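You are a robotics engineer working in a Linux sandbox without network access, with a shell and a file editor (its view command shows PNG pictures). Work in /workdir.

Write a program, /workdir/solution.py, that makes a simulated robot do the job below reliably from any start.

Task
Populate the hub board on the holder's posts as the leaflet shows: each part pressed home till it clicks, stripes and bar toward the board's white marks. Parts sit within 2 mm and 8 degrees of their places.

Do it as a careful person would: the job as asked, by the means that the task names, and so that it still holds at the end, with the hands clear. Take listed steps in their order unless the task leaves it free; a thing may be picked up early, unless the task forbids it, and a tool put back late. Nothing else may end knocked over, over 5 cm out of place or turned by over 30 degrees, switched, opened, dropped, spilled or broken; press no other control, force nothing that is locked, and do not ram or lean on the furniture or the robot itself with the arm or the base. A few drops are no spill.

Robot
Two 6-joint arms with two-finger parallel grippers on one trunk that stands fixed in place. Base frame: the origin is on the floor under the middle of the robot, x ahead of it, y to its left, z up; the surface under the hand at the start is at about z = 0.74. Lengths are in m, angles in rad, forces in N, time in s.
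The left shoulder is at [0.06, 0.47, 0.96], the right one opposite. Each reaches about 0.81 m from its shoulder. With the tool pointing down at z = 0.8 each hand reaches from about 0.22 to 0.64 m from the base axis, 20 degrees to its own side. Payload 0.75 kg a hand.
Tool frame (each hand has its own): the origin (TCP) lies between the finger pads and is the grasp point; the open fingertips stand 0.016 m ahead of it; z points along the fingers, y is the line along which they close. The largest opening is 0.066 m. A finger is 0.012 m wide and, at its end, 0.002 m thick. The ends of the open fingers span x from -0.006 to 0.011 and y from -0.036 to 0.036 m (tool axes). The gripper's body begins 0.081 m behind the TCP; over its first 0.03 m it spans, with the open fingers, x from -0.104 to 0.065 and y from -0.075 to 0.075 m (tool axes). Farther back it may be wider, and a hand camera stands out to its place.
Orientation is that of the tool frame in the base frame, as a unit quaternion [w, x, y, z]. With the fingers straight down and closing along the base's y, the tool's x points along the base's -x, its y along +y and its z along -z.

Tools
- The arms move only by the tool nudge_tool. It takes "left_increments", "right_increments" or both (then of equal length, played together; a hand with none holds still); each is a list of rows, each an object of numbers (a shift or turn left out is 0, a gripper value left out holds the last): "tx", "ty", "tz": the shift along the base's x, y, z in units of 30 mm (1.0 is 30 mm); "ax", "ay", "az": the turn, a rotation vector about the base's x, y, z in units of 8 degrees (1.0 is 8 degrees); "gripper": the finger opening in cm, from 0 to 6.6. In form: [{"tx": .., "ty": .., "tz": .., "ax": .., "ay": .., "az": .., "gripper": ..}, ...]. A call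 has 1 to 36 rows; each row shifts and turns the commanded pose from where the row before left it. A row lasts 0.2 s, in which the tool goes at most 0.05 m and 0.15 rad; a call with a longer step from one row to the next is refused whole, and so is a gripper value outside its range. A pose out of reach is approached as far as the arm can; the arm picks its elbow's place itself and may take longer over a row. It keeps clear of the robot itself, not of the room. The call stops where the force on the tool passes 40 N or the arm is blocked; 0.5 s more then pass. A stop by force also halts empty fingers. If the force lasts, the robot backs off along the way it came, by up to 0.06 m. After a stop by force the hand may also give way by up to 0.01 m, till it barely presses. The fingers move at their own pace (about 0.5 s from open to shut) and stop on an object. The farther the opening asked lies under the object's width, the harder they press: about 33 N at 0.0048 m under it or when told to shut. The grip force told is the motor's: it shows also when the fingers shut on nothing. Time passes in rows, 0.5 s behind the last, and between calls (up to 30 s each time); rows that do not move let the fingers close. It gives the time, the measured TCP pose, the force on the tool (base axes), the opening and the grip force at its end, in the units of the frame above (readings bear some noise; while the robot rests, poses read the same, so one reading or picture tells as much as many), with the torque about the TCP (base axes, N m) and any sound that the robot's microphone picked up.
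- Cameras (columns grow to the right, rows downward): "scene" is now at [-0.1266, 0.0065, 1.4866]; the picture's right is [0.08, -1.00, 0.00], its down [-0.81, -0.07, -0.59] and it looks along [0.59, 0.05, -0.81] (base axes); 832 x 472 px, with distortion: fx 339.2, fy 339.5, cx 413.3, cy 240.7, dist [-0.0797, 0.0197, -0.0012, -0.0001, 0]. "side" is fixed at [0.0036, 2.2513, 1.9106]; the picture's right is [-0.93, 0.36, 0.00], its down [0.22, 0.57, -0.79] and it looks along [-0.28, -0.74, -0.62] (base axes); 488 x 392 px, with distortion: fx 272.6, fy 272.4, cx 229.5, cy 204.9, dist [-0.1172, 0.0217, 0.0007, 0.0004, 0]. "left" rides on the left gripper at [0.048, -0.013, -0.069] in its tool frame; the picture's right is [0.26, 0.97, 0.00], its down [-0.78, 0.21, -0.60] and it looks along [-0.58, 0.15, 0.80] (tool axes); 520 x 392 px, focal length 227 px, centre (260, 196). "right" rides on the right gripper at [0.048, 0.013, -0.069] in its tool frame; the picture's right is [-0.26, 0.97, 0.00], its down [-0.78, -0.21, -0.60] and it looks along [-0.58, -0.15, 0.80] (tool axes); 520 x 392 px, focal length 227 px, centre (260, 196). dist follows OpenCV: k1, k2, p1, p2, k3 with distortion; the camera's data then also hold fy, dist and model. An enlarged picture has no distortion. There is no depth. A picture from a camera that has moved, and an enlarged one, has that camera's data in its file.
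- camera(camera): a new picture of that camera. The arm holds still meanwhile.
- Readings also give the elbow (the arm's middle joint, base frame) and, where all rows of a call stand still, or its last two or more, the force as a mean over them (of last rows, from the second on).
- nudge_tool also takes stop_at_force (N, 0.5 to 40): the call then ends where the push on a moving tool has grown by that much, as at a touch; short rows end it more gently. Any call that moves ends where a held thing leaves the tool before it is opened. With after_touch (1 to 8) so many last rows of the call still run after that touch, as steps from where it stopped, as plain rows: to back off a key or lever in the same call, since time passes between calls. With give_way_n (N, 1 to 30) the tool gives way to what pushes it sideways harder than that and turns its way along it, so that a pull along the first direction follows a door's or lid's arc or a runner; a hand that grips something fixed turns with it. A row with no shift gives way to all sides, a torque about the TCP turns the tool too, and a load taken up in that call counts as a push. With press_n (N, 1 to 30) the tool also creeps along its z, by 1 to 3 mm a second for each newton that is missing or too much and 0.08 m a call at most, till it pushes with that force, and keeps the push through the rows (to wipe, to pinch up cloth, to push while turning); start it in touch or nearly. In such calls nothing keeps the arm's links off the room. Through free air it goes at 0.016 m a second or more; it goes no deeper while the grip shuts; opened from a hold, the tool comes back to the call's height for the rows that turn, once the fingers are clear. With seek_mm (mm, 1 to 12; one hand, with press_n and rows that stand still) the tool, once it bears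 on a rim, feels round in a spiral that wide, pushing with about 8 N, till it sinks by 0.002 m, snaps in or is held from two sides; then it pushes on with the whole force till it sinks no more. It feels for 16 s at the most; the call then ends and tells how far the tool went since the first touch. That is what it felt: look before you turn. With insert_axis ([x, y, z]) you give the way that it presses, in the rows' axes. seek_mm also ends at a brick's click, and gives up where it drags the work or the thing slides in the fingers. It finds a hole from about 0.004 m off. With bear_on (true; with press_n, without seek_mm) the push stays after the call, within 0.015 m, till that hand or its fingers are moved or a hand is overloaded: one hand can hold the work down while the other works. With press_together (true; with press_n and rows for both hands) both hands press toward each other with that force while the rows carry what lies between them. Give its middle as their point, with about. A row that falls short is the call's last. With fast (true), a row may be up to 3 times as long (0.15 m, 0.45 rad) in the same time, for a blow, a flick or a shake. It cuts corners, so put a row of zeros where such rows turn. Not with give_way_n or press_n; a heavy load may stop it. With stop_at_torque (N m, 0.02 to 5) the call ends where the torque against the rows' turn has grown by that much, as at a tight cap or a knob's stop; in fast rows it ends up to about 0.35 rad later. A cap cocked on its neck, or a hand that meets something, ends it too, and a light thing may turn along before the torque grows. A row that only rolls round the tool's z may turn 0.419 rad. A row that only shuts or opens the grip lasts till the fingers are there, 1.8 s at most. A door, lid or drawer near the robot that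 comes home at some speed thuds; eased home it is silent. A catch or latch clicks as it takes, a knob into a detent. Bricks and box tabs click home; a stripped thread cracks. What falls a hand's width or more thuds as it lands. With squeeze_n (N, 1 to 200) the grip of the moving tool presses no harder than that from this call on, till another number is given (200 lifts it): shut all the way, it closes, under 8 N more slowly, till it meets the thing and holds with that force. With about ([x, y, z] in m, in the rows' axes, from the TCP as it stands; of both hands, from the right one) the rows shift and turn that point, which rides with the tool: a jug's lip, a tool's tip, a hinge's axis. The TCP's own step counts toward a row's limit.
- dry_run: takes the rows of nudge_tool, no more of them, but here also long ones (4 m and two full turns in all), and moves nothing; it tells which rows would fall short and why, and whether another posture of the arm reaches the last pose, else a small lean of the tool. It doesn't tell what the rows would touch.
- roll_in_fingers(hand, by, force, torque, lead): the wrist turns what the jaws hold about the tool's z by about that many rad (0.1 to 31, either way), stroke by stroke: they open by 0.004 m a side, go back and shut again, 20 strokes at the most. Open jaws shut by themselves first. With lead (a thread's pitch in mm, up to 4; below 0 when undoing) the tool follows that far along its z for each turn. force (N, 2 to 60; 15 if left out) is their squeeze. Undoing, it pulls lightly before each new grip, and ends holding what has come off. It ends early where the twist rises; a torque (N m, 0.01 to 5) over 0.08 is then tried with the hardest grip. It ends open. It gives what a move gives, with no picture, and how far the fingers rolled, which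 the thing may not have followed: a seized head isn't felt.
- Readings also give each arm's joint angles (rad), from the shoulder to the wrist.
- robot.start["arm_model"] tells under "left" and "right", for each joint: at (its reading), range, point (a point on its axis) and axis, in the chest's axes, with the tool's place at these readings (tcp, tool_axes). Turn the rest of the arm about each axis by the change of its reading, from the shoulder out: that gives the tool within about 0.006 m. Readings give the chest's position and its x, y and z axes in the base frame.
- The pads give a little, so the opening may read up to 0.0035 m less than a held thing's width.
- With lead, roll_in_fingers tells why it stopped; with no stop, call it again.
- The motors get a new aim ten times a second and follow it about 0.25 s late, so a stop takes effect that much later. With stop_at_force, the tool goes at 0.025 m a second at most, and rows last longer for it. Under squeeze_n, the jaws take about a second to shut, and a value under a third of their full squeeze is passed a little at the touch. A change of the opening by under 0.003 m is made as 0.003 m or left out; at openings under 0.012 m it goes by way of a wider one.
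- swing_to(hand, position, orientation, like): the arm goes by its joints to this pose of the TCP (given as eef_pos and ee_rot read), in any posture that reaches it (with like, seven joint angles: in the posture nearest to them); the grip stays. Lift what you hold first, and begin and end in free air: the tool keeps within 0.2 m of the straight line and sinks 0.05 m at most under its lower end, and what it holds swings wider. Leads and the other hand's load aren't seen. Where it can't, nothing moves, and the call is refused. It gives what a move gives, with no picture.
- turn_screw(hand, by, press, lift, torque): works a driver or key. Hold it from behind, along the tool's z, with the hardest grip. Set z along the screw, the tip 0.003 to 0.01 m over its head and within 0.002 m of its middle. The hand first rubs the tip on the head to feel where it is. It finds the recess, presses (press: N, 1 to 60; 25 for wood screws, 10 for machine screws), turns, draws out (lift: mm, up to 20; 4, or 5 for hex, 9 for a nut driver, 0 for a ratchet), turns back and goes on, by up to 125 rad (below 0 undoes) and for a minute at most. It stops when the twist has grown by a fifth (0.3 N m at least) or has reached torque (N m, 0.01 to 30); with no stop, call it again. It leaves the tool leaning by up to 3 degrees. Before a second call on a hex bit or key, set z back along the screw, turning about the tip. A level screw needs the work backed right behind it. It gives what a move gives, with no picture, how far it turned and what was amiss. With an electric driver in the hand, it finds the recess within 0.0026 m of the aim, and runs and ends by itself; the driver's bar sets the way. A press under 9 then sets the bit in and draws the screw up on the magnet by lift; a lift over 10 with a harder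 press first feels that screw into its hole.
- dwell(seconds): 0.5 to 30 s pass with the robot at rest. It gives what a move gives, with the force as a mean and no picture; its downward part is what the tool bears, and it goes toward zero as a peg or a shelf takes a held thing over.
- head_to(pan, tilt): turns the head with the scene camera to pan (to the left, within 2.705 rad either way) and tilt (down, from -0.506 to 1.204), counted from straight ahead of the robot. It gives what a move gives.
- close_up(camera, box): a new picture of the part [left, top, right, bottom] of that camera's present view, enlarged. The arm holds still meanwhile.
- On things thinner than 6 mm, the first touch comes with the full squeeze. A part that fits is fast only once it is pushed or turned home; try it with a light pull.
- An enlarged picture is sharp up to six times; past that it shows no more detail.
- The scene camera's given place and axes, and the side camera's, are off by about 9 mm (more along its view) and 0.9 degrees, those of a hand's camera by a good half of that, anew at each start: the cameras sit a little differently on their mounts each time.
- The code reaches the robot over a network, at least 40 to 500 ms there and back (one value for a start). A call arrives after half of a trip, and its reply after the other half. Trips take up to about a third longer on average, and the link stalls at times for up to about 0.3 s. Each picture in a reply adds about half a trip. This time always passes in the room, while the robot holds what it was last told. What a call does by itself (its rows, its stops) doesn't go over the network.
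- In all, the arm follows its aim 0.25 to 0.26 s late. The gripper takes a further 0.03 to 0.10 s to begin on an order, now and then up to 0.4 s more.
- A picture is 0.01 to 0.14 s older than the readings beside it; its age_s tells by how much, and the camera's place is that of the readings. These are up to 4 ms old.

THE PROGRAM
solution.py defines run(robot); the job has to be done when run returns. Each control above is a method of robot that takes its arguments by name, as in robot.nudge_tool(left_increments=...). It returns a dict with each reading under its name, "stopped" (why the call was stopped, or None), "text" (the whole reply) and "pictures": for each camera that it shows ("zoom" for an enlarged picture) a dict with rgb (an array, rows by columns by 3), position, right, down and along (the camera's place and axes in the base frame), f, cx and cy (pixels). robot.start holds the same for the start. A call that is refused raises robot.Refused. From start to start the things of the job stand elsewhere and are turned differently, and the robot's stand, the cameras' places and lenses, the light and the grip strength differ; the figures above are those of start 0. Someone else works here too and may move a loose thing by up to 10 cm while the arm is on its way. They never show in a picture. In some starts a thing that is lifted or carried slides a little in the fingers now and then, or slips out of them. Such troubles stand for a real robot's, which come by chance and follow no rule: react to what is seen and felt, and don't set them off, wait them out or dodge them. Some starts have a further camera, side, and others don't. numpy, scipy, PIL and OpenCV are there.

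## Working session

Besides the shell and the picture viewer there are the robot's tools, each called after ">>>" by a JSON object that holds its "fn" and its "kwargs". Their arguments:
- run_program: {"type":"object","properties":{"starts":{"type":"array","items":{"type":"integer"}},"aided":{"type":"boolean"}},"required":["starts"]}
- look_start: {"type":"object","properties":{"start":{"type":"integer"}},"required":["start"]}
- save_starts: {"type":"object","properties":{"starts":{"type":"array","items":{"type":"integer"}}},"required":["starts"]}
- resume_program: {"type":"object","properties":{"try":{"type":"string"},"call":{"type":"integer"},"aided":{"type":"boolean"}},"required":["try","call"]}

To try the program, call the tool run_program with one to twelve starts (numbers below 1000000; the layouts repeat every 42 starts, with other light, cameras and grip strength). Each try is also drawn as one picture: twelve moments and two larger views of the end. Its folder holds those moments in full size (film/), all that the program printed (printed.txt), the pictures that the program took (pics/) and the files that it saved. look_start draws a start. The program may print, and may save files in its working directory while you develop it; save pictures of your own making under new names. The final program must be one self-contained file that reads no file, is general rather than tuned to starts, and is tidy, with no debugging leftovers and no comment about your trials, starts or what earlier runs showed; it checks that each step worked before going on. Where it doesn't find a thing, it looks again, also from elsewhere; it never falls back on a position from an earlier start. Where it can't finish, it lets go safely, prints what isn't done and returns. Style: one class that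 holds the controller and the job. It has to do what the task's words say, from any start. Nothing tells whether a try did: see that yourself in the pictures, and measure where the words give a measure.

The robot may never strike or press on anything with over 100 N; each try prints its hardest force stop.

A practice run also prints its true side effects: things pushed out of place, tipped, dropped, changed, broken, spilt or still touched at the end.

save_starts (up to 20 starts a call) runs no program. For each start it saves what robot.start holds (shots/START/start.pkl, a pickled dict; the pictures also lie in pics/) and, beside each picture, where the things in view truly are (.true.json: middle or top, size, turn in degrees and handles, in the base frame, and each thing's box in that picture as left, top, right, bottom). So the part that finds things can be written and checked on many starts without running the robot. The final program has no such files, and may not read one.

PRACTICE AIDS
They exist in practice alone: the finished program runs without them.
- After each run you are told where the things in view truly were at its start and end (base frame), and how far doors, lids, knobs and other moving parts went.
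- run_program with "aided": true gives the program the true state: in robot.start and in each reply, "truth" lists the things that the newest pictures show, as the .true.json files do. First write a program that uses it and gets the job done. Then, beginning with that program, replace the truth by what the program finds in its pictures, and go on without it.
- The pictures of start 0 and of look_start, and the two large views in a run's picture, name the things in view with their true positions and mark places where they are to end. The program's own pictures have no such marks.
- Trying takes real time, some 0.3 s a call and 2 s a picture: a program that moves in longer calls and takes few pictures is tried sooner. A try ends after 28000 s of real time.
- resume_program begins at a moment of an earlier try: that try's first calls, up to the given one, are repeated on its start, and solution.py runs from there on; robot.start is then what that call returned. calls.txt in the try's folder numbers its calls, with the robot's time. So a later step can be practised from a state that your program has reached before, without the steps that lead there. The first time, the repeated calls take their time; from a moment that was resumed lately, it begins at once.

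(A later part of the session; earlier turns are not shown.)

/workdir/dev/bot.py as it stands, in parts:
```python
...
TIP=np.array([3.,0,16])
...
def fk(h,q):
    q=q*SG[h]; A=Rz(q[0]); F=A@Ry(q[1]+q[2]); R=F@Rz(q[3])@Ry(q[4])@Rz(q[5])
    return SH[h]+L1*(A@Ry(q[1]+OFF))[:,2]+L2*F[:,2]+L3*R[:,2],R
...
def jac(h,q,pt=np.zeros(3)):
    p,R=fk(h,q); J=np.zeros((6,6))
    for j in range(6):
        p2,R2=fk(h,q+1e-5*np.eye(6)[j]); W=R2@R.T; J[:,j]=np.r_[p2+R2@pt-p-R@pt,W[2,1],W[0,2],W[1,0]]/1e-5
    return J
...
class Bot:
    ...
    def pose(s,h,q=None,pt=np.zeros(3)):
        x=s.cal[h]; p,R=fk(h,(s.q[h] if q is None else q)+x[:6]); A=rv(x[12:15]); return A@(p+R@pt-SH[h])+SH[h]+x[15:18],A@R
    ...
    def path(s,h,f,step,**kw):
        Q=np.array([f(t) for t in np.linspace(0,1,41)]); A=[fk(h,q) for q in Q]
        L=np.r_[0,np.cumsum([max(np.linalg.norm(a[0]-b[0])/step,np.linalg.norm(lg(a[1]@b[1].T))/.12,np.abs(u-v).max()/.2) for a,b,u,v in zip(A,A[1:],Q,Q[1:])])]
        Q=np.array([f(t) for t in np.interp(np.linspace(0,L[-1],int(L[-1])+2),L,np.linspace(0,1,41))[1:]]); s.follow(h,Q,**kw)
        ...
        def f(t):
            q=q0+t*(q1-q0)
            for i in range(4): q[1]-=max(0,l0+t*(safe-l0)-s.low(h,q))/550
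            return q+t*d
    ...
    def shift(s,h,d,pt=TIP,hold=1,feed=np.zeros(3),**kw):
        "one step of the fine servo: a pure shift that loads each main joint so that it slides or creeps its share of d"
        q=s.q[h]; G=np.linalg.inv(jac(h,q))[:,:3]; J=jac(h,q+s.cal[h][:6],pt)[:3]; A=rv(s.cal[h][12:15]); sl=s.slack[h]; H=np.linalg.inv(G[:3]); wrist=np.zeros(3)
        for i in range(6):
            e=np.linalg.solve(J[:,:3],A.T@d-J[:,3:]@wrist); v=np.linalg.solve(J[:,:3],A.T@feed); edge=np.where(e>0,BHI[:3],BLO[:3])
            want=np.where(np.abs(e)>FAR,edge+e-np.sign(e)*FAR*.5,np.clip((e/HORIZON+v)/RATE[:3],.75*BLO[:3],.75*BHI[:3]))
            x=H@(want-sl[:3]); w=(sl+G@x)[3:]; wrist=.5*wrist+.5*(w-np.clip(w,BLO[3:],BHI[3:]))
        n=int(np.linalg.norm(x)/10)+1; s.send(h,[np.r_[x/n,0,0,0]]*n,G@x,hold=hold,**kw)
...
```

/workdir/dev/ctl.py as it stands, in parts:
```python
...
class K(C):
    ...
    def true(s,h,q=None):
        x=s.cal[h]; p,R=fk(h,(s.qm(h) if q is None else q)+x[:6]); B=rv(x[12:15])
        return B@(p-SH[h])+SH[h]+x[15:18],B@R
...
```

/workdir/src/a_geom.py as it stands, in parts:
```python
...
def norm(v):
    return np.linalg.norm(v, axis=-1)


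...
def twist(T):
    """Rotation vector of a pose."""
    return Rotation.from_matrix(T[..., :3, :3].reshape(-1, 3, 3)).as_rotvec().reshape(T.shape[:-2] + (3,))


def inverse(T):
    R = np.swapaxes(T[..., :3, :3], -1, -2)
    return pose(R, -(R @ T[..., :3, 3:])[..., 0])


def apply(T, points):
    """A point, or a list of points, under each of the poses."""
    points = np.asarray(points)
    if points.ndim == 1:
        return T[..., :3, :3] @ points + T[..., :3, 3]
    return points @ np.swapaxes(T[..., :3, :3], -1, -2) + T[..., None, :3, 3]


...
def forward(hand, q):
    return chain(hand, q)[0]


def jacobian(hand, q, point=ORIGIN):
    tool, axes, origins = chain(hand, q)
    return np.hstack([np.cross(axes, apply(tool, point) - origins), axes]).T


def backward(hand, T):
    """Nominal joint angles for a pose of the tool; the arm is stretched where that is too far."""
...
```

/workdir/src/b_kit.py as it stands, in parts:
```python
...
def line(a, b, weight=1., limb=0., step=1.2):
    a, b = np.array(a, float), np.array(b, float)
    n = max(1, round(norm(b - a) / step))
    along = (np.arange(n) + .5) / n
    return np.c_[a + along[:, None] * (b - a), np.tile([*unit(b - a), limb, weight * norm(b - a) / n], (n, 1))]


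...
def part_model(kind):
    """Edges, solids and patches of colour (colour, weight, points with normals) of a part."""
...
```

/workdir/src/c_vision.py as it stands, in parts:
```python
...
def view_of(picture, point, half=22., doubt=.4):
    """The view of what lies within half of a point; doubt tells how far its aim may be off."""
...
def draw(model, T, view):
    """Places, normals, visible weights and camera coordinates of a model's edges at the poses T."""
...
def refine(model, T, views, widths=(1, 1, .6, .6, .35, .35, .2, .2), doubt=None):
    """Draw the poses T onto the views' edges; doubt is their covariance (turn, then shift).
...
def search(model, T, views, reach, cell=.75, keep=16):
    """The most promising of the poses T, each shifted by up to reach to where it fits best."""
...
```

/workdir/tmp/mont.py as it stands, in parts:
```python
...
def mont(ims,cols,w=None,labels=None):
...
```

```bash
cd /workdir; cat src/c_vision.py
```

```text
# ---------------------------------------------------------------- pictures
# A picture has rgb, a camera matrix K and the camera's pose. A view is a piece of it, seen square on
# and scaled to mm at a point of interest, with its edge elements.

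def project(picture, points):
    p = apply(inverse(picture.camera), points) @ picture.K.T
    return p[..., :2] / p[..., 2:]


def on_plane(picture, pixels, height):
    rays = np.c_[pixels, np.ones(len(pixels))] @ (picture.camera[:3, :3] @ np.linalg.inv(picture.K)).T
    return picture.camera[:3, 3] + rays * (height - picture.camera[2, 3]) / rays[:, 2:]


def warp(picture, matrix, size, rgb=None):
    """The picture resampled by a map from new to old pixels, and where it has content."""
    rgb = picture.rgb.astype(np.float32) if rgb is None else rgb
    image = cv2.warpPerspective(rgb, matrix, size, flags=cv2.INTER_CUBIC | cv2.WARP_INVERSE_MAP,
                                borderMode=cv2.BORDER_REPLICATE)
    inside = cv2.warpPerspective(np.ones(rgb.shape[:2], np.uint8), matrix, size,
                                 flags=cv2.INTER_NEAREST | cv2.WARP_INVERSE_MAP)
    return np.clip(image, 0, 255), cv2.erode(inside, np.ones((7, 7)))


def from_above(picture, plane, size):
    """A map of the picture on a plane, one pixel to the mm, with the plane's origin in its middle."""
    T = inverse(picture.camera) @ plane @ shift(np.r_[-np.array(size) / 2, 0])
    return warp(picture, picture.K @ T[:3, [0, 1, 3]], size)


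def colour_match(rgb, colour):
    """From 1 where pixels have this colour to -1 where they do not."""
    r, g, b = np.moveaxis(rgb, -1, 0)
    total = r + g + b + 30
    value = {'red': lambda: np.minimum((r - g) / total - .17, .1 - (g - b) / total) / .04,
             'copper': lambda: np.minimum((r - g) / total - .12, (g - b) / total - .05) / .04,
             'blue': lambda: ((b - g) / total - .22) / .06,
             'mat': lambda: ((b - r) / total - .07) / .04,
             'yellow': lambda: np.minimum((g - b) / total - .15, (r - g) / total + .03) / .04,
             'green': lambda: ((g - np.maximum(r, b)) / total - .04) / .04,
             'black': lambda: np.log(330 / total) / .3,
             'white': lambda: np.log((rgb.min(-1) + 10) / 90) / .4,
             'dim': lambda: np.log(90 / (rgb.min(-1) + 10)) / .4}[colour]()
    return np.clip(value, -1, 1)


def view_of(picture, point, half=22., doubt=.4):
    """The view of what lies within half of a point; doubt tells how far its aim may be off."""
    centre, n = picture.camera[:3, 3], 352
    camera, distance, pitch = frame(point - centre, picture.camera[:3, 0], centre), norm(point - centre), 2 * half / n
    K = np.array([[distance / pitch, 0, n / 2 - .5], [0, distance / pitch, n / 2 - .5], [0, 0, 1]])
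    density, rgb = picture.K[0, 0] / K[0, 0], picture.rgb.astype(np.float32)
    if density > 1.2:
        rgb = cv2.GaussianBlur(rgb, (0, 0), .45 * density)
    image, inside = warp(picture, picture.K @ (inverse(picture.camera) @ camera)[:3, :3] @ np.linalg.inv(K), (n, n), rgb)
    blur = max(1., 1 / density)
    smooth = cv2.GaussianBlur(np.sqrt(image + 8), (0, 0), .9 * blur)
    gx, gy = (cv2.Sobel(smooth, -1, a, 1 - a) / 8 for a in (1, 0))
    xx, yy, xy = (gx * gx).sum(2), (gy * gy).sum(2), (gx * gy).sum(2)
    slope = np.sqrt(np.hypot(xx - yy, 2 * xy))
    row, column = np.nonzero((slope > .03 / blur) & (inside > 0))
    normal = direction(.5 * np.arctan2(2 * xy, xx - yy)[row, column])[:, :2]
    far_before, before, peak, after, far_after = (
        map_coordinates(slope, [row + o * normal[:, 1], column + o * normal[:, 0]], order=1)
        for o in (-3.5 * blur, -1, 0, 1, 3.5 * blur))
    sharp = (peak - np.minimum(far_before, far_after)) * blur
    keep = (peak > before) & (peak >= after) & (sharp > max(.05, 3 * np.median(slope) * blur)) & (sharp > .45 * peak * blur)
    offset = (before - after) / (2 * (before + after - 2 * peak) - 1e-9)
    points = (np.c_[column, row] + offset[:, None] * normal - n / 2 + .5) * pitch
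    return Record(camera=camera, distance=distance, half=half, pitch=pitch, image=image.astype(np.uint8), inside=inside,
                  points=np.vstack([points[keep], (999, 999)]), normals=np.vstack([normal[keep], (1, 0)]),
                  strength=np.r_[np.sqrt(np.minimum(sharp[keep] / .25, 1)), 0], trees={}, doubt=doubt,
                  screens=list(picture.screens))


def sample(view, layer, uv):
    index = np.clip(((uv + view.half) / view.pitch).astype(int), 0, len(layer) - 1)
    return layer[index[..., 1], index[..., 0]]


def in_sight(view, uv):
    return (np.abs(uv).max(-1) < view.half) * sample(view, view.inside, uv)


def nearest_edge(view, uv, normals, scale):
    """Distance to, and index of, the view's nearest edge element of like direction."""
    def key(p, n):
        return np.concatenate([p, scale * (n[..., :1] ** 2 - n[..., 1:] ** 2), 2 * scale * n[..., :1] * n[..., 1:]], -1)
    if scale not in view.trees:
        view.trees[scale] = cKDTree(key(view.points, view.normals))
    distance, index = view.trees[scale].query(key(uv, normals), distance_upper_bound=2 * scale)
    return np.minimum(distance, 99), np.minimum(index, len(view.points) - 1)


def behind_solids(solids, points, rays):
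    """Whether the rays from these points run into one of a model's solids."""
    hidden, skin = np.zeros(points.shape[:-1], bool), .12
    rays = np.where(np.abs(rays) < 1e-6, 1e-6, rays)
    for x, y, bottom, top, a, b in solids:
        p = points - np.float32([x, y, (bottom + top) / 2])
        halves = {2: (top - bottom) / 2, 0: a, 1: b} if b else {2: (top - bottom) / 2}
        spans = [(-p[..., i] / rays[..., i], (half - skin) / np.abs(rays[..., i])) for i, half in halves.items()]
        if not b:
            flat = (rays[..., :2] ** 2).sum(-1)
            middle = -(p * rays)[..., :2].sum(-1) / flat
            square = middle ** 2 - ((p[..., :2] ** 2).sum(-1) - (a - skin) ** 2) / flat
            spans.append((middle, np.sign(square) * np.sqrt(np.abs(square))))
        hidden |= np.min([m + w for m, w in spans], 0) > np.maximum(np.max([m - w for m, w in spans], 0), 0)
    return hidden


def behind_screens(screens, camera, points, skin=.25):
    """Whether points, given in the camera's frame, are hidden by a convex screen such as a finger."""
    hidden = np.zeros(points.shape[:-1], bool)
    for normals, offsets in placed(inverse(camera), screens):
        slope = points @ normals.T.astype(np.float32)
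        cut = (offsets - skin).astype(np.float32) / np.where(np.abs(slope) < 1e-6, 1e-6, slope)
        hidden |= np.minimum(np.where(slope > 0, cut, 9).min(-1), .994) > np.where(slope < 0, cut, 0).max(-1)
    return hidden


def draw(model, T, view):
    """Places, normals, visible weights and camera coordinates of a model's edges at the poses T."""
    edges, local = model.edges, (inverse(view.camera) @ T).astype(np.float32)
    rays = inverse(local)[:, None, :3, 3].astype(np.float32) - edges[:, :3]
    points = edges[:, :3] + edges[:, 6:7] * unit(np.cross(edges[:, 3:6], rays))
    seen = points @ local[:, :3, :3].transpose(0, 2, 1) + local[:, None, :3, 3]
    tangent = edges[:, 3:6] @ local[:, :3, :3].transpose(0, 2, 1)
    uv = seen[..., :2] / seen[..., 2:]
    along = tangent[..., :2] - uv * tangent[..., 2:]
    hidden = behind_solids(model.solids, points, rays) | behind_screens(view.screens, view.camera, seen)
    return uv * view.distance, unit(along)[..., ::-1] * [-1, 1], edges[:, 7] * norm(along) * ~hidden, seen


def paint_score(model, T, views):
    """How well the model's patches of colour agree with the views, for each pose."""
    score = np.zeros(len(T))
    for (colour, weight, patch), view in product(model.paint, views):
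        local = inverse(view.camera) @ T
        seen, normals = apply(local, patch[:, :3]), patch[:, 3:] @ local[:, :3, :3].transpose(0, 2, 1)
        uv = seen[..., :2] / seen[..., 2:] * view.distance
        facing = np.maximum(-(normals * unit(seen)).sum(-1) - .2, 0)
        facing = facing * in_sight(view, uv) * ~behind_screens(view.screens, view.camera, seen, -.4)
        match = colour_match(sample(view, view.image, uv).astype(float), colour)
        score += weight * (facing * match).sum(1) / np.maximum(facing.sum(1), .15 * len(patch))
    return score


def refine(model, T, views, widths=(1, 1, .6, .6, .35, .35, .2, .2), doubt=None):
    """Draw the poses T onto the views' edges; doubt is their covariance (turn, then shift).

    The results come best first, each with its score and the share of its edges that were found.
    """
    start, T, n = T, T.copy(), 6 + 2 * len(views)
    prior = np.diag(np.r_[np.zeros(6), np.repeat([(.15 / view.doubt) ** 2 for view in views], 2)])
    prior = np.tile(prior, (len(T), 1, 1))
    if doubt is not None:
        prior[:, :6, :6] = .15 ** 2 * np.linalg.inv(doubt)
    state = np.zeros((len(T), n))
    for width in widths:
        middle = apply(T, model.middle)
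        state[:, :6] = np.c_[twist(T @ inverse(start)), middle - apply(start, model.middle)]
        A, b = prior + np.diag([20.] * 3 + [.5] * (n - 3)), -(prior @ state[..., None])[..., 0]
        found = total = 0
        for i, view in enumerate(views):
            uv, normals, weight, seen = draw(model, T, view)
            uv = uv + state[:, None, 6 + 2 * i:8 + 2 * i]
            weight = weight * in_sight(view, uv)
            distance, index, use = np.full(weight.shape, 99.), np.zeros(weight.shape, int), weight > 0
            distance[use], index[use] = nearest_edge(view, uv[use], normals[use], max(1.5 * width, .4))
            pull = np.exp(-.5 * (distance / width) ** 2) * view.strength[index] * weight
            across = np.concatenate([normals, -(normals * uv).sum(-1, keepdims=True) / view.distance], -1)
            across = across * view.distance / seen[..., 2:] @ view.camera[:3, :3].T
            J = np.zeros(weight.shape + (n,))
            J[..., :3], J[..., 3:6] = np.cross(apply(view.camera, seen) - middle[:, None], across), across
            J[..., 6 + 2 * i:8 + 2 * i] = normals
            A += (J * pull[..., None]).transpose(0, 2, 1) @ J
            b += np.einsum('hn,hnj->hj', pull * ((view.points[index] - uv) * normals).sum(-1), J)
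            found, total = found + pull.sum(1), total + weight.sum(1)
        step = np.linalg.solve(A, b[..., None])[..., 0]
        T, state = shift(step[:, 3:6]) @ about(turn(step[:, :3]), middle) @ T, state + step
    score = found - .25 * total + paint_score(model, T, views) - 20 * np.einsum('hi,hij,hj->h', state, prior, state)
    return [Record(pose=T[i], score=score[i], share=found[i] / (total[i] + 1e-6), length=total[i])
            for i in np.argsort(-score)]


def search(model, T, views, reach, cell=.75, keep=16):
    """The most promising of the poses T, each shifted by up to reach to where it fits best."""
    k = int(np.ceil(reach / cell))
    steps = np.stack(grid(*[np.arange(-k, k + 1)] * 3), -1)
    steps, scores = steps[norm(steps) <= k], 0
    for view in views:
        n = int(2 * view.half / cell)
        uv = np.stack(np.meshgrid(*[(np.arange(n) + .5) * cell - view.half] * 2), -1)
        shape, turns = (8, n, n, 2), direction(np.arange(8) * np.pi / 8)[:, None, None, :2]
        distance, index = nearest_edge(view, np.broadcast_to(uv, shape), np.broadcast_to(turns, shape), cell * 4 / 3)
        field = (np.exp(-.5 * (distance / cell) ** 2) * view.strength[index] - .3) * in_sight(view, uv)
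        field = np.pad(field.astype(np.float32), ((0, 0), (k, k), (k, k)))
        windows = np.lib.stride_tricks.sliding_window_view(field, (2 * k + 1,) * 2, (1, 2)).reshape(8 * n * n, -1)
        uv, normals, weight, _ = draw(model, T, view)
        i, j = np.nonzero(weight * (np.abs(uv).max(-1) < view.half))
        x, y = np.clip(((uv[i, j] + view.half) / cell).astype(int), 0, n - 1).T
        way = np.round(np.arctan2(normals[i, j, 1], normals[i, j, 0]) * 8 / np.pi).astype(int) % 8
        template = sparse.csr_matrix((weight[i, j].astype(np.float32), (i, (way * n + y) * n + x)), (len(T), 8 * n * n))
        x, y = np.round(steps @ view.camera[:3, :2]).astype(int).T + k
        scores = scores + (template @ windows)[:, y * (2 * k + 1) + x]
    T = shift(steps[scores.argmax(1)] * cell) @ T
    chosen = []
    for i in np.argsort(-scores.max(1) - paint_score(model, T, views))[:40 * keep]:
        if len(chosen) < keep and all(np.sum(T[i, :3, :3] * T[j, :3, :3]) < 2.92 for j in chosen):
            chosen.append(i)
    return T[chosen]


def register(view, model, T, reach):
    """The shift of a view, across its line of sight, by which a model shows in it; and the edge length found."""
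    uv, normals, weight, _ = (a[0] for a in draw(model, T[None], view))
    use = weight * in_sight(view, uv) > 0
    uv, normals, weight = uv[use], normals[use], weight[use]
    cell = max(.2, reach / 12)
    steps = np.stack(grid(*[np.arange(-reach, reach + .01, cell)] * 2), -1)[:, None]
    distance, index = nearest_edge(view, uv + steps, np.broadcast_to(normals, (len(steps),) + uv.shape), 2 * cell)
    offset = steps[np.argmax(np.exp(-.5 * (distance / cell) ** 2) * view.strength[index] @ weight), 0]
    for width in (cell, .2, .15, .12, .12):
        distance, index = nearest_edge(view, uv + offset, normals, max(2 * width, .4))
        pull = np.exp(-.5 * (distance / width) ** 2) * view.strength[index] * weight
        error = ((view.points[index] - uv - offset) * normals).sum(1)
        offset = offset + np.linalg.solve(normals.T * pull @ normals + .2 * np.eye(2), normals.T @ (pull * error))
    return view.camera[:3, :2] @ offset, np.linalg.eigvalsh(normals.T * pull @ normals)[0]


def dark_spots(picture, radius):
    level = np.log(picture.rgb.astype(np.float32).sum(2) + 20)
    level = cv2.GaussianBlur(level, (0, 0), max(.7, .45 * radius))
    disc = cv2.getStructuringElement(cv2.MORPH_ELLIPSE, (2 * int(2 * radius) + 3,) * 2)
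    depth = cv2.morphologyEx(level, cv2.MORPH_CLOSE, disc) - level
    y, x = np.add(np.nonzero(((depth == cv2.dilate(depth, np.ones((3, 3)))) & (depth > .22))[3:-3, 3:-3]), 3)
    sides = ((depth[y, x - 1], depth[y, x + 1]), (depth[y - 1, x], depth[y + 1, x]))
    return np.c_[x, y] + np.stack([(a - b) / (2 * (a + b - 2 * depth[y, x]) - 1e-6) for a, b in sides], -1)


def find_holes(picture, holes, plate):
    """The camera's pose in the frame of a plate that lies roughly as given, from its pattern of holes."""
    local = Record(camera=inverse(plate) @ picture.camera, K=picture.K)
    spots = dark_spots(picture, .7 * picture.K[0, 0] / inverse(local.camera)[2, 3])
    flat = on_plane(local, spots, 0)[:, :2]
    flat, guesses, best = flat[norm(flat) < 110], [], None
    if len(flat) < 12:
        return None
    for angle, scale in product(np.radians(np.arange(-9, 10, 1.5)), np.arange(.82, 1.19, .03)):
        pattern = scale * apply(spin(EZ, angle), holes)
        steps = (flat[:, None] - pattern[:, :2]).reshape(-1, 2)
        cells = (steps[np.abs(steps).max(1) < 40] // 2 + 20).astype(int) @ [40, 1]
        votes = cv2.blur(np.bincount(cells, minlength=1600).reshape(40, 40).astype(np.float32), (2, 2))
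        guesses.append((votes.max(), pattern + np.r_[2 * np.array(divmod(votes.argmax(), 40)) - 40, 0]))
    tree, seen_from = cKDTree(spots), inverse(local.camera)
    for _, pattern in sorted(guesses, key=lambda guess: -guess[0])[:25]:
        uv, r, t = project(local, pattern), twist(seen_from)[:, None], seen_from[:3, 3:].copy()
        for gate in (7, 5, 4, 3, 2, 1.2, 1.2):
            distance, index = tree.query(uv)
            near = distance < gate
            if near.sum() < 12:
                break
            _, r, t = cv2.solvePnP(holes[near], spots[index[near]], picture.K, None, r, t, True)
            uv = cv2.projectPoints(holes, r, t, picture.K, None)[0][:, 0]
        else:
            score = np.exp(-2 * distance ** 2).sum()
            if score > (best.score if best else .4 * len(holes)):
                best = Record(score=score, camera=inverse(shift(t[:, 0]) @ turn(r[:, 0])), centre=holes[near].mean(0))
    return best


def find_plate(picture, colour, size, near, extent=(760, 620)):
    """The pose of a rectangle of this colour and size in the plane of the pose near, or None."""
    image, inside = from_above(picture, near, extent)
    mask = cv2.morphologyEx(((colour_match(image, colour) > 0) * inside).astype(np.uint8), cv2.MORPH_OPEN, np.ones((3, 3)))
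    mask, found = cv2.morphologyEx(mask, cv2.MORPH_CLOSE, np.ones((7, 7))), []
    for contour in cv2.findContours(mask, cv2.RETR_EXTERNAL, cv2.CHAIN_APPROX_SIMPLE)[0]:
        centre, sides, angle = cv2.minAreaRect(contour)
        quarters = round(angle / 90)
        misfit = np.abs(np.roll(sides, quarters) / np.array(size) - 1).max()
        if misfit < .12:
            misfit += 1 - cv2.contourArea(cv2.convexHull(contour)) / np.prod(sides)
            place = np.r_[np.array(centre) - np.array(extent) / 2, 0]
            found.append((misfit, near @ shift(place) @ spin(EZ, np.radians(angle - 90 * quarters))))
    return min(found, key=lambda plate: plate[0])[1] if found else None
```

```bash
cd /workdir; cat dev/bot.py
```

```text
import numpy as np, cv2, pickle
from scipy.spatial.transform import Rotation as Rot
from scipy.optimize import least_squares
from vis import *
import board as B
np.set_printoptions(precision=2,suppress=True,linewidth=170)
def lg(R): return Rot.from_matrix(R).as_rotvec()
def Rz(a): c,s=np.cos(a),np.sin(a); return np.array([[c,-s,0],[s,c,0],[0,0,1.]])
def Ry(a): c,s=np.cos(a),np.sin(a); return np.array([[c,0,s],[0,1.,0],[-s,0,c]])
def frame(z,xh): z=unit(z); x=unit(xh-z*(z@xh)); return np.c_[x,np.cross(z,x),z]
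SH={'left':np.array([60,470,960.]),'right':np.array([60,-470,960.])}
SG={'left':np.array([-1,1,1,-1,1,-1.]),'right':np.ones(6)}
L1,L2,L3,OFF=305.8,300.0,199.7,0.1961
LO=np.array([-3.054,-1.815,0.035,-3.054,-1.8326,-3.054]); HI=np.array([3.054,1.2217,3.107,3.054,2.199,3.054])
BLO,BHI=-np.array([3,19,6,3.5,3.5,3.5])*1e-3,np.array([3,13,6,3.5,3.5,3.5])*1e-3
RATE=np.array([.06,.03,.1,.01,.02,0]); SLIP=np.array([1.1,1.8,2.5,1.3,1.3,1.5])*1e-3
FAR=np.array([2.5,4,6])*1e-3; HORIZON=3.5
KP=np.array([170,240,330,70,170,30.])*1e3
TIP=np.array([3.,0,16])
HULL=np.array([(x,g*y,z) for x,y,z in((-2,36,16),(8.3,36,16),(-22,75,-72),(20,75,-72),(-22,75,-100),(20,75,-100),(-100,21,-92),(-112,21,-120),(-72,21,-138),(55,21,-69),(63,21,-80),(0,0,32)) for g in(-1,1)])
def fk(h,q):
    q=q*SG[h]; A=Rz(q[0]); F=A@Ry(q[1]+q[2]); R=F@Rz(q[3])@Ry(q[4])@Rz(q[5])
    return SH[h]+L1*(A@Ry(q[1]+OFF))[:,2]+L2*F[:,2]+L3*R[:,2],R
def ik(h,p,R):
    w=p-L3*R[:,2]-SH[h]; d=np.linalg.norm(w)
    if d>L1+L2-1: return None
    q1=np.arctan2(w[1],w[0]); th=np.arctan2(np.hypot(w[0],w[1]),w[2])
    q2=th-np.arccos((L1*L1+d*d-L2*L2)/(2*L1*d))-OFF; q3=th+np.arccos((L2*L2+d*d-L1*L1)/(2*L2*d))-q2
    M=(Rz(q1)@Ry(q2+q3)).T@R
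    q=np.array([q1,q2,q3,np.arctan2(M[1,2],M[0,2]),np.arccos(np.clip(M[2,2],-1,1)),np.arctan2(M[2,1],-M[2,0])])*SG[h]
    return q if (q>LO).all() and (q<HI).all() else None
def jac(h,q,pt=np.zeros(3)):
    p,R=fk(h,q); J=np.zeros((6,6))
    for j in range(6):
        p2,R2=fk(h,q+1e-5*np.eye(6)[j]); W=R2@R.T; J[:,j]=np.r_[p2+R2@pt-p-R@pt,W[2,1],W[0,2],W[1,0]]/1e-5
    return J
def aim(az,tilt,up):
    az,tilt=np.radians([az,tilt]); d=np.array([np.cos(az),np.sin(az),0])
    return frame(-d*np.sin(tilt)-Z_*np.cos(tilt),up*(-d*np.cos(tilt)+Z_*np.sin(tilt)))
SC=np.array([1,1,1,1,1,1,1,1,1,1e3,1e3,1e3,1,1,1,1e3,1e3,1e3])
CAL0={'left':np.array([-11.3,-1.8,-9.5,72.6,-9.6,-4.8,1.8,8,0,0.7,6.5,-9,-4.6,5,11.3,-5.1,3.7,-0.8])*1e-3*SC,
      'right':np.array([-1,0.9,1,6.9,15.2,-28.8,7.5,2.1,-0.3,3.4,-6.8,2.3,-1.2,-0.2,-1,2.8,-1.5,0.6])*1e-3*SC}
class Bot:
    def __init__(s,robot,cal=CAL0):
        s.robot=robot; s.cal=cal; s.log=[]; s.pics=[]; s.slack={h:np.zeros(6) for h in SH}; s.q={}; s.C={}; s.P={h:np.eye(12)*1e-5 for h in SH}; s.read(robot.start); s.qf=dict(s.q); s.t={h:s.r['t'] for h in SH}; s.last=robot.start
    def read(s,r):
        s.r=r
        for h in SH:
            q=np.array(r[h+'_joint angles'])[[0,1,3,4,5,6]]; p,R=fk(h,q); w=np.r_[[20.]*3,[1/6e-4]*3]
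            e=np.r_[np.array(r[h+'_eef_pos'])*1e3-p,lg(Rot.from_quat(np.roll(r[h+'_ee_rot'],-1)).as_matrix()@R.T)]
            A=jac(h,q)*w[:,None]; s.C[h]=np.linalg.inv(A.T@A+np.eye(6)/3e-4**2); s.q[h]=q+s.C[h]@A.T@(e*w)
    def observe(s,h,dq):
        dt=s.r['t']-s.t[h]; s.t[h]=s.r['t']; a=1-np.exp(-RATE*dt); sl=s.slack[h]; dq=np.reshape(dq,(-1,6)); raw=sl+dq.sum(0)
        for d in dq: sl=np.clip(sl+d,1.3*BLO,1.3*BHI)
        r=s.q[h]-s.qf[h]-a*sl; slip=np.abs(r)>SLIP; big=np.abs(dq).sum(0)>BHI-BLO
        F=np.block([[np.eye(6),np.diag(a)],[np.zeros((6,6)),np.diag(1-a)]]); keep=np.tile(~slip,2); P=F@s.P[h]@F.T*np.outer(keep,keep)
        P+=np.diag(np.r_[np.where(slip,1e-2,np.array([.03,.03,.06,.15,.15,.2])*1e-3),np.where(slip,.25*BHI,.08*BHI+.2*np.abs(dq.sum(0)))]**2)
        K=P[:,:6]@np.linalg.inv(P[:6,:6]+s.C[h]); x=K@r; s.P[h]=P-K@P[:6]; s.qf[h]=s.qf[h]+a*sl+x[:6]
        s.slack[h]=np.where(slip,np.clip(np.where(big,sl,np.sign(r)),BLO,BHI),sl*(1-a)+x[6:])
    def pose(s,h,q=None,pt=np.zeros(3)):
        x=s.cal[h]; p,R=fk(h,(s.q[h] if q is None else q)+x[:6]); A=rv(x[12:15]); return A@(p+R@pt-SH[h])+SH[h]+x[15:18],A@R
    def solve(s,h,p,R,pt=np.zeros(3)):
        x=s.cal[h]; A=rv(x[12:15]); q=ik(h,A.T@(p-R@pt-SH[h]-x[15:18])+SH[h],A.T@R); return None if q is None else q-x[:6]
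    def mount(s,h,x=None):
        x=s.cal[h] if x is None else x; g=1 if h=='left' else -1
        return np.array([47.8,-12.9*g,-69.2])+x[9:12],rv(x[6:9])@frame([-0.5772,0.1532*g,0.8021],np.array([0.2566*g,0.9665,0]))
    def gap(s,h): return s.r[h+'_finger_gap']*1e3
    def force(s,h): return np.array(s.r.get(h+'_mean force',s.r[h+'_force']))
    def send(s,h,steps,dq=0,grip=None,hold=1,**kw):
        rows=[dict(zip(('tx','ty','tz','ax','ay','az'),map(float,np.r_[d[:3]/30,d[3:]/np.radians(8)]))) for d in steps]+[{} for _ in range(hold)]
        if grip is not None: rows[0]['gripper']=float(grip)/10
        q0=s.q[h]; s.notes=[]
        for i in range(0,len(rows),36):
            s.read(s.robot.nudge_tool(**{h+'_increments':rows[i:i+36]},**kw))
            s.notes+=[l for l in s.r['text'].split('\n') if not l.startswith(('t:','left_','right_','chest','head','left joints allow','right joints allow','stops so far'))]
            if s.r['stopped']: break
        s.observe(h,np.zeros(6)+dq)
        s.log.append(dict(h=h,steps=np.array(steps),dq=dq,q0=q0,q=s.q[h],F=s.force(h),T=s.r[h+'_ft_torque'],gap=s.gap(h),t=s.r['t'],notes=s.notes,slack=s.slack[h]))
        for l in s.notes: print('   TEXT',l[:400])
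    def follow(s,h,Q,**kw):
        A=[fk(h,q) for q in [s.q[h]]+list(Q)]
        s.send(h,[np.r_[b[0]-a[0],lg(b[1]@a[1].T)] for a,b in zip(A,A[1:])],np.diff(np.r_[[s.q[h]],Q],axis=0),**kw)
    def lead(s,h,q):
        d=q-s.q[h]; return np.clip(np.abs(d)/3e-3,0,1)*(np.where(d>0,BHI,BLO)-s.slack[h])
    def low(s,h,q): p,R=s.pose(h,q); return p[2]+(HULL@R[2]).min()
    def path(s,h,f,step,**kw):
        Q=np.array([f(t) for t in np.linspace(0,1,41)]); A=[fk(h,q) for q in Q]
        L=np.r_[0,np.cumsum([max(np.linalg.norm(a[0]-b[0])/step,np.linalg.norm(lg(a[1]@b[1].T))/.12,np.abs(u-v).max()/.2) for a,b,u,v in zip(A,A[1:],Q,Q[1:])])]
        Q=np.array([f(t) for t in np.interp(np.linspace(0,L[-1],int(L[-1])+2),L,np.linspace(0,1,41))[1:]]); s.follow(h,Q,**kw)
    def move(s,h,p,R=None,pt=TIP,step=20,**kw):
        p0,R0=s.pose(h,pt=pt); R=R0 if R is None else R; w=lg(R@R0.T); q=s.solve(h,p,R,pt); assert q is not None,'unreachable'; d=s.lead(h,q)
        s.path(h,lambda t:s.solve(h,p0+t*(p-p0),rv(t*w)@R0,pt)+t*d,step,**kw)
    def travel(s,h,p,R,pt=TIP,safe=825,**kw):
        up=safe-s.low(h,s.q[h])
        if up>10: s.move(h,s.pose(h,pt=pt)[0]+up*Z_,None,pt)
        q=s.solve(h,p,R,pt); assert q is not None,'unreachable'; up=max(0,safe-s.low(h,q)); q1=s.solve(h,p+up*Z_,R,pt); q0=s.q[h]; l0=min(safe,s.low(h,q0)); d=s.lead(h,q1)
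        def f(t):
            q=q0+t*(q1-q0)
            for i in range(4): q[1]-=max(0,l0+t*(safe-l0)-s.low(h,q))/550
            return q+t*d
        s.path(h,f,35,**kw)
        if up>0: s.move(h,p,R,pt)
    def shift(s,h,d,pt=TIP,hold=1,feed=np.zeros(3),**kw):
        "one step of the fine servo: a pure shift that loads each main joint so that it slides or creeps its share of d"
        q=s.q[h]; G=np.linalg.inv(jac(h,q))[:,:3]; J=jac(h,q+s.cal[h][:6],pt)[:3]; A=rv(s.cal[h][12:15]); sl=s.slack[h]; H=np.linalg.inv(G[:3]); wrist=np.zeros(3)
        for i in range(6):
            e=np.linalg.solve(J[:,:3],A.T@d-J[:,3:]@wrist); v=np.linalg.solve(J[:,:3],A.T@feed); edge=np.where(e>0,BHI[:3],BLO[:3])
            want=np.where(np.abs(e)>FAR,edge+e-np.sign(e)*FAR*.5,np.clip((e/HORIZON+v)/RATE[:3],.75*BLO[:3],.75*BHI[:3]))
            x=H@(want-sl[:3]); w=(sl+G@x)[3:]; wrist=.5*wrist+.5*(w-np.clip(w,BLO[3:],BHI[3:]))
        n=int(np.linalg.norm(x)/10)+1; s.send(h,[np.r_[x/n,0,0,0]]*n,G@x,hold=hold,**kw)
    def settle(s,h,p,pt=TIP,tol=(.2,.2,.3),n=25,tag=''):
        E=[]
        for i in range(n+1):
            e=p-s.pose(h,pt=pt)[0]; E.append(e)
            if i and (np.abs(E[-2:])<tol).all() or i==n: break
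            s.shift(h,e,pt)
        print('settle',tag,i,' '.join('%.1f'%np.linalg.norm(e) for e in E))
    def grip(s,h,mm,**kw): s.send(h,[],grip=mm,hold=3,**kw)
    def shot(s,h,X=None,z=1,name=''):
        p,R=s.pose(h); mp,mR=s.mount(h); tc=p+R@mp; Rc=R@mR
        if z==1: r=s.robot.camera(camera=h); pic=r['pictures'][h]
        else:
            d=(X-tc)@Rc; half=np.array([260,196])/z; c=np.clip(d[:2]/d[2]*227.4+[260,196],half,[520,392]-half)
            r=s.robot.close_up(camera=h,box=np.r_[c-half,c+half].tolist()); pic=r['pictures']['zoom']
        s.last=r; np_,nR=s.mount(h,np.zeros(18)); Rr=np.c_[pic['right'],pic['down'],pic['along']]@nR.T; p,R=fk(h,s.q[h])
        e=np.r_[pic['position']*1e3-Rr@np_-p,lg(Rr@R.T)]; w=np.r_[[20.]*3,[1e4]*3]
        s.q[h]=s.q[h]+np.linalg.lstsq(np.r_[jac(h,s.q[h])*w[:,None],np.eye(6)/1e-3],np.r_[e*w,np.zeros(6)],rcond=None)[0]
        p,R=s.pose(h); tc=p+R@mp; Rc=R@mR
        pic=dict(pic,position=tc,right=Rc[:,0],down=Rc[:,1],along=Rc[:,2],tool=(p,R),q=s.q[h],h=h,name=name,gap=s.gap(h),truth=r.get('truth'),X=X)
        s.pics.append(pic); return pic
    def truth(s,name,near):
        T=sorted([t for t in (s.last.get('truth') or []) if 'centre' in t],key=lambda t:np.linalg.norm(np.array(t['centre'])*1e3-near))[:1]
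        return [{k:v for k,v in t.items() if k not in('box','size')} for t in T]
    def save(s): pickle.dump((s.log,s.pics),open('log.pkl','wb'))
    def board(s,pics,guess):
        obs=[]
        for p in pics:
            b=B.locate(dict(p,position=p['position']/1e3),B.HOLES@B.Rb.T+guess/1e3)
            if b: obs.append((p,(b[3]*1e3-guess),b[4]))
        def res(x): return np.concatenate([(B.proj(p,X@Rz(x[3]).T+x[:3])-U).ravel() for p,X,U in obs])
        r=least_squares(res,np.r_[guess,0]); print('board',r.x,[len(o[1]) for o in obs],'rms',np.std(r.fun)); return r.x[:3],Rz(r.x[3])@B.Rb
ROTS=Rot.random(6000,random_state=0).as_matrix()
def fit(k,pics,X):
    V=[crop(p,X) for p in pics]; M=model(k); R,t,hit,tot=refine(M,*search(M,ROTS,V,X),V); i=np.argmax(hit-.25*tot)
    print('fit',k,t[i],R[i].T.ravel(),'%.2f'%(hit[i]/tot[i])); return R[i],t[i]
def measure(c,h,o,k,tb,Rb,ti,Ri,name=''):
    p,R=c.pose(h); X=p+R@ti; M=model(k); V=[]; S=[]
    for a in(h,o):
        pic=c.shot(a,X+[0,0,1],5,name); v=crop(pic,X+[0,0,1]); S.append(register(v,Rb,tb,2)[0][:2]); V.append(v)
    p,R=c.pose(h); R1,t1,hit,tot=refine(M,(R@Ri)[None],(p+R@ti)[None],V,(.6,.35,.35,.2,.2,.15))
    c.ims=getattr(c,'ims',[])+[draw(M,R1[0],t1[0],v,1) for v in V]
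    return t1[0],R1[0],hit[0]/tot[0]
```

View /workdir/start0/pics/000_scene.png

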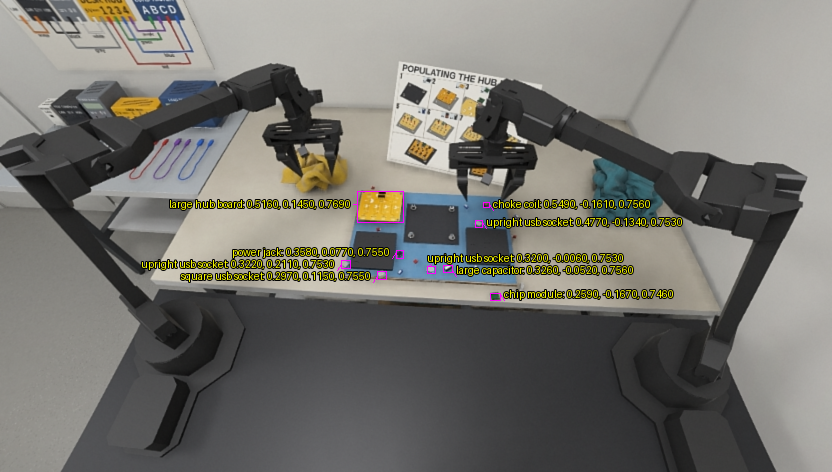

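```bash
cd /workdir; cat tmp/mont.py; cat solution.py | head -40; python -c "
import pickle
F=pickle.load(open('tmp/fits.pkl','rb')); print(len(F)); print([(f[0],len(f[1])) for f in F]); print({k:(getattr(v,'shape',v)) for k,v in F[0][1][0].items() if k!='truth'})
"; ls shots/0 shots/0/pics; python -c "
import json; d=json.load(open('/workdir/shots/0/pics/000_scene.true.json')); print(json.dumps(d)[:1500])"; cat shots/0/pics/000_scene.json
```

```text
import sys,cv2,numpy as np
def mont(ims,cols,w=None,labels=None):
    if w: ims=[cv2.resize(i,(w,int(i.shape[0]*w/i.shape[1])),interpolation=cv2.INTER_AREA if w<i.shape[1] else cv2.INTER_CUBIC) for i in ims]
    H=max(i.shape[0] for i in ims); W=max(i.shape[1] for i in ims)
    rows=(len(ims)+cols-1)//cols
    out=np.zeros((rows*H,cols*W,3),np.uint8)
    for k,i in enumerate(ims):
        y,x=(k//cols)*H,(k%cols)*W
        out[y:y+i.shape[0],x:x+i.shape[1]]=i
        if labels: cv2.putText(out,labels[k],(x+3,y+14),0,0.45,(255,0,255),1)
    return out
if __name__=='__main__':
    cols=int(sys.argv[1]); w=int(sys.argv[2]); fs=sys.argv[3:]
    cv2.imwrite('/workdir/tmp/m.png',mont([cv2.imread(f) for f in fs],cols,w,[f.split('/')[-1][:-4] for f in fs]))
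import sys; sys.path.insert(0,'/workdir/dev'); sys.path.insert(0,'/workdir/tmp')
from bot import *
def run(robot):
    c=Bot(robot)
    try:
        H=np.array([340,0,850.])
        RL=aim(100,50,-1); RR=aim(260,50,1)@Rz(np.pi/2)
        c.travel('left',H-40*RL[:,2]+[0,60,0],RL,grip=10); c.travel('right',H-40*RR[:,2],RR,grip=10); c.move('left',H-30*RL[:,2],RL)
        print(c.q, fk('left',c.q['left'])[0],fk('right',c.q['right'])[0])
        a=H-(fk('left',c.q['left'])[0]+16*RL[:,2]); tgt=fk('right',c.q['right'])[0]; d=tgt-fk('left',c.q['left'])[0]; print(d)
        r=robot.dry_run(left_increments=[dict(tx=float(d[0]/300),ty=float(d[1]/300),tz=float(d[2]/300))]*12); print(r['text'][:600])
        c.move('right',H+[0,-150,30],RR)
        h='left'
        for P,R in(([340,30,800.],aim(130,20,1)),([520,20,820.],aim(180,42,-1))):
            P=np.array(P); c.travel(h,P,R); rad=unit((P-SH[h])*[1,1,0]); tan=np.cross(Z_,rad)
            for name,D in(('z',np.array([0,0,18.])),('skew',np.array([0,0,18.])-3*rad+5*tan)):
                E=[];U=[]; corr=np.zeros(3)
                for i in range(9):
                    c.send(h,[np.r_[D/2,0,0,0]]*2,hold=0); U.append(c.pose(h,pt=TIP)[0]-P); c.send(h,[np.r_[(corr-D)/3,0,0,0]]*3,hold=0); e=P-c.pose(h,pt=TIP)[0]; E.append(e); corr=e*(1 if i==0 else .6)
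                print(name,c.q[h][2].round(2),'up',np.mean(U[3:],0),'F',c.force(h),' '.join('%.1f,%.1f,%.1f'%tuple(e) for e in E))
    finally: c.save()
15
[('usb', 5), ('host', 5), ('fuse', 5), ('jack', 5), ('scap', 5), ('fuse', 5), ('lcap', 5), ('usb', 5), ('xtal', 5), ('scap', 5), ('chip', 5), ('coil', 5), ('usb', 5), ('usb', 5), ('scap', 2)]
{'position': (3,), 'right': (3,), 'down': (3,), 'along': (3,), 'f': 1137.0, 'cx': 358.5, 'cy': 492.5, 'age_s': 0.048, 'rgb': (392, 520, 3), 'nom': (3, 3), 'tool': (array([0.3231035 , 0.23475285, 0.79382296]), array([[-0.20264607, -0.9704567 , -0.13095174],
       [-0.82052558,  0.24126302, -0.51819874],
       [ 0.53448325,  0.00243831, -0.84517555]])), 'q': (6,), 'h': 'left', 'name': 'usb', 'gap': 0.0285, 'X': (3,)}
shots/0:
pics
start.pkl

shots/0/pics:
000_left.json
000_left.png
000_left.true.json
000_right.json
000_right.png
000_right.true.json
000_scene.json
000_scene.png
000_scene.true.json
000_side.json
000_side.png
000_side.true.json
{"time_s": 0.0, "things": [{"name": "large hub board", "centre": [0.516, 0.145, 0.769], "size": [0.12, 0.11, 0.01], "yaw": -90.0, "tilt": 0, "foot_top_z": [0.764, 0.774], "box": [357, 191, 403, 222]}, {"name": "upright usb socket", "centre": [0.322, 0.211, 0.753], "size": [0.014, 0.006, 0.019], "yaw": -118.0, "tilt": 91, "foot_top_z": [0.75, 0.757], "box": [341, 260, 350, 268]}, {"name": "small capacitor", "centre": [0.329, -0.122, 0.754], "size": [0.008, 0.008, 0.016], "yaw": 101.0, "tilt": 90, "foot_top_z": [0.749, 0.759]}, {"name": "square usb socket", "centre": [0.297, 0.115, 0.755], "size": [0.012, 0.011, 0.02], "yaw": -147.0, "tilt": 90, "foot_top_z": [0.75, 0.761], "box": [377, 271, 386, 279]}, {"name": "box fuse", "centre": [0.344, 0.031, 0.752], "size": [0.008, 0.004, 0.013], "yaw":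 -138.0, "tilt": 90, "foot_top_z": [0.75, 0.754]}, {"name": "small capacitor", "centre": [0.536, -0.104, 0.754], "size": [0.008, 0.008, 0.016], "yaw": -45.0, "tilt": 90, "foot_top_z": [0.749, 0.759]}, {"name": "large capacitor", "centre": [0.326, -0.052, 0.756], "size": [0.012, 0.012, 0.024], "yaw": 38.0, "tilt": 90, "foot_top_z": [0.749, 0.763], "box": [443, 265, 452, 272]}, {"name": "upright usb socket", "centre": [0.32, -0.006, 0.753], "size": [0.014, 0.006, 0.019], "yaw": 173.0, "tilt": 90, "foot_top_z": [0.75, 0.756], "box": [427, 266, 435, 273]}, {"name": "tall crystal", "centre": [0.322, -0.084, 0.752], "size": [0.011, 0.005, 0.017], "yaw": -12.0, "tilt": 92, "foot_top_z": [0.75, 0.
{"position": [-0.1266, 0.0065, 1.4866], "right": [0.0809, -0.9967, 0.0], "down": [-0.8059, -0.0654, -0.5884], "along": [0.5865, 0.0476, -0.8086], "f": 339.2, "cx": 413.3, "cy": 240.7, "fy": 339.5, "dist": [-0.0797, 0.0197, -0.0012, -0.0001, 0], "model": "radial", "age_s": 0.036}
```

```bash
cd /workdir; cat > build.sh <<'E'
#!/bin/sh
cd /workdir; cat src/*.py > dev/main.py
E
chmod +x build.sh; ./build.sh
cat > dev/dbg.py <<'E'
import sys; sys.path.insert(0,'/workdir/dev'); sys.path.insert(0,'/workdir/tmp')
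import pickle,time,cv2,numpy as np
from main import *
from mont import mont
np.set_printoptions(precision=2,suppress=True,linewidth=170)
OLD=dict(scap='small_cap',lcap='large_cap',xtal='crystal')
def oldpic(p,screens=()):
    return Record(rgb=p['rgb'],K=np.array([[p['f'],0,p['cx']-.5],[0,p['f'],p['cy']-.5],[0,0,1]]),camera=pose(np.c_[p['right'],p['down'],p['along']],p['position']),screens=screens)
def overlay(view,items,scale=1,edges=False):
    im=cv2.resize(view.image,None,fx=scale,fy=scale,interpolation=cv2.INTER_CUBIC)[...,::-1].copy()
    def px(uv): return ((uv+view.half)/view.pitch*scale-.5)
    if edges:
        for p in px(view.points[:-1]): im[int(np.clip(p[1]+.5,0,len(im)-1)),int(np.clip(p[0]+.5,0,len(im)-1))]=(0,255,255)
    for j,(m,T) in enumerate(items):
        uv,n,w,_=(a[0] for a in draw(m,T[None],view))
        for p,nn,ww in zip(px(uv),n,w):
            if ww>0 and np.abs(p).max()<1e4:
                t=np.array([nn[1],-nn[0]])*1.6*scale
                cv2.line(im,tuple(np.round((p-t)*16).astype(int)),tuple(np.round((p+t)*16).astype(int)),[(0,255,0),(255,0,255),(255,255,0)][j%3],1,cv2.LINE_AA,4)
    return im
def show(ims,cols,w=None,labels=None,name='m'): cv2.imwrite('/workdir/tmp/%s.png'%name,mont(ims,cols,w,labels))
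E
cat > tmp/t1.py <<'E'
import sys; sys.path.insert(0,'/workdir/dev')
from dbg import *
import bot
rng=np.random.default_rng(0)
for h in HANDS:
    q=rng.uniform(JOINT_LOW,JOINT_HIGH,(200,6)); T=forward(h,q)
    e=max(np.abs(T[i,:3,3]-bot.fk(h,q[i])[0]).max()+np.abs(T[i,:3,:3]-bot.fk(h,q[i])[1]).max() for i in range(200))
    q2=backward(h,T); print(h,e,np.mean(np.abs(q2-q).max(1)<1e-6),np.abs(jacobian(h,q[0],TIP)-bot.jac(h,q[0],TIP)).max())
F=pickle.load(open('/workdir/tmp/fits.pkl','rb'))
ROT=pose(Rotation.random(4000,random_state=0).as_matrix())
ims=[]
for k,pics,R,t in F:
    k=OLD.get(k,k); m=part_model(k); T0=pose(R,t); X=apply(T0,m.middle)+rng.normal(0,2,3)
    t0=time.time(); V=[view_of(oldpic(p),X) for p in pics[:3]]; t1=time.time()
    S=search(m,shift(X)@ROT@shift(-m.middle),V,6); t2=time.time(); r=refine(m,S,V); t3=time.time()
    b=r[0]; print(k,'%.2f %.2f %.2f'%(t1-t0,t2-t1,t3-t2),'d',b.pose[:3,3]-t,'ang %.1f'%np.degrees(norm(twist(b.pose@inverse(T0)))),'share %.2f'%b.share,[(round(x.score),round(np.degrees(norm(twist(x.pose@inverse(b.pose)))))) for x in r[:5]])
    ims+= [overlay(v,[(m,b.pose)]) for v in V[:2]]
show(ims,6,260)
E
python tmp/t1.py
```

```text
left 4.556355293061642e-13 0.75 0.002051134151486167
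right 6.824540932370837e-13 0.705 0.0017605406042093819
usb 0.17 1.21 0.09 d [0.23 0.07 0.23] ang 2.8 share 0.70 [(194, 0), (189, 3), (187, 4), (187, 4), (157, 5)]
host 0.14 1.22 0.10 d [ 0.27 -0.14 -0.06] ang 2.9 share 0.57 [(126, 0), (113, 180), (79, 3), (65, 7), (57, 11)]
fuse 0.15 1.22 0.08 d [-0.12  0.63  1.15] ang 177.4 share 0.79 [(162, 0), (160, 180), (160, 180), (159, 1), (159, 1)]
jack 0.14 1.02 0.08 d [0.22 0.15 0.35] ang 1.0 share 0.72 [(181, 0), (180, 0), (178, 1), (177, 1), (159, 180)]
small_cap 0.13 0.98 0.08 d [ 0.15 -0.19 -0.03] ang 1.0 share 0.70 [(165, 0), (164, 0), (162, 0), (161, 1), (139, 5)]
fuse 0.14 1.36 0.08 d [-0.37  0.2   1.66] ang 4.0 share 0.83 [(166, 0), (166, 180), (166, 0), (166, 180), (166, 180)]
large_cap 0.15 1.37 0.10 d [ 0.21  0.21 -0.5 ] ang 0.9 share 0.82 [(311, 0), (310, 0), (301, 1), (248, 4), (217, 3)]
usb 0.15 1.03 0.09 d [ 0.01 -0.02 -0.52] ang 0.7 share 0.85 [(262, 0), (262, 0), (262, 0), (261, 0), (256, 0)]
crystal 0.15 1.29 0.08 d [-0.22 -0.29 -0.49] ang 3.4 share 0.67 [(101, 0), (101, 6), (101, 171), (94, 178), (92, 12)]
small_cap 0.18 0.93 0.05 d [ 9.97 -1.42  2.11] ang 97.2 share 0.22 [(55, 0), (52, 9), (50, 6), (49, 35), (47, 22)]
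chip 0.10 3.12 0.23 d [-0.27  0.08  0.74] ang 179.4 share 0.76 [(336, 0), (279, 3), (256, 180), (252, 180), (248, 179)]
coil 0.13 1.62 0.09 d [-0.23  0.33 -0.41] ang 179.6 share 0.78 [(157, 0), (155, 180), (137, 94), (136, 94), (136, 86)]
usb 0.11 1.08 0.11 d [-0.11 -0.07  0.39] ang 0.8 share 0.74 [(190, 0), (155, 1), (129, 2), (123, 180), (116, 90)]
usb 0.12 0.89 0.09 d [-0.14 -0.02  0.09] ang 4.6 share 0.83 [(159, 0), (132, 1), (124, 6), (99, 180), (97, 176)]
small_cap 0.09 0.63 0.04 d [-0.14 -0.16  0.1 ] ang 0.6 share 0.84 [(144, 0), (143, 0), (137, 0), (129, 6), (101, 10)]
```

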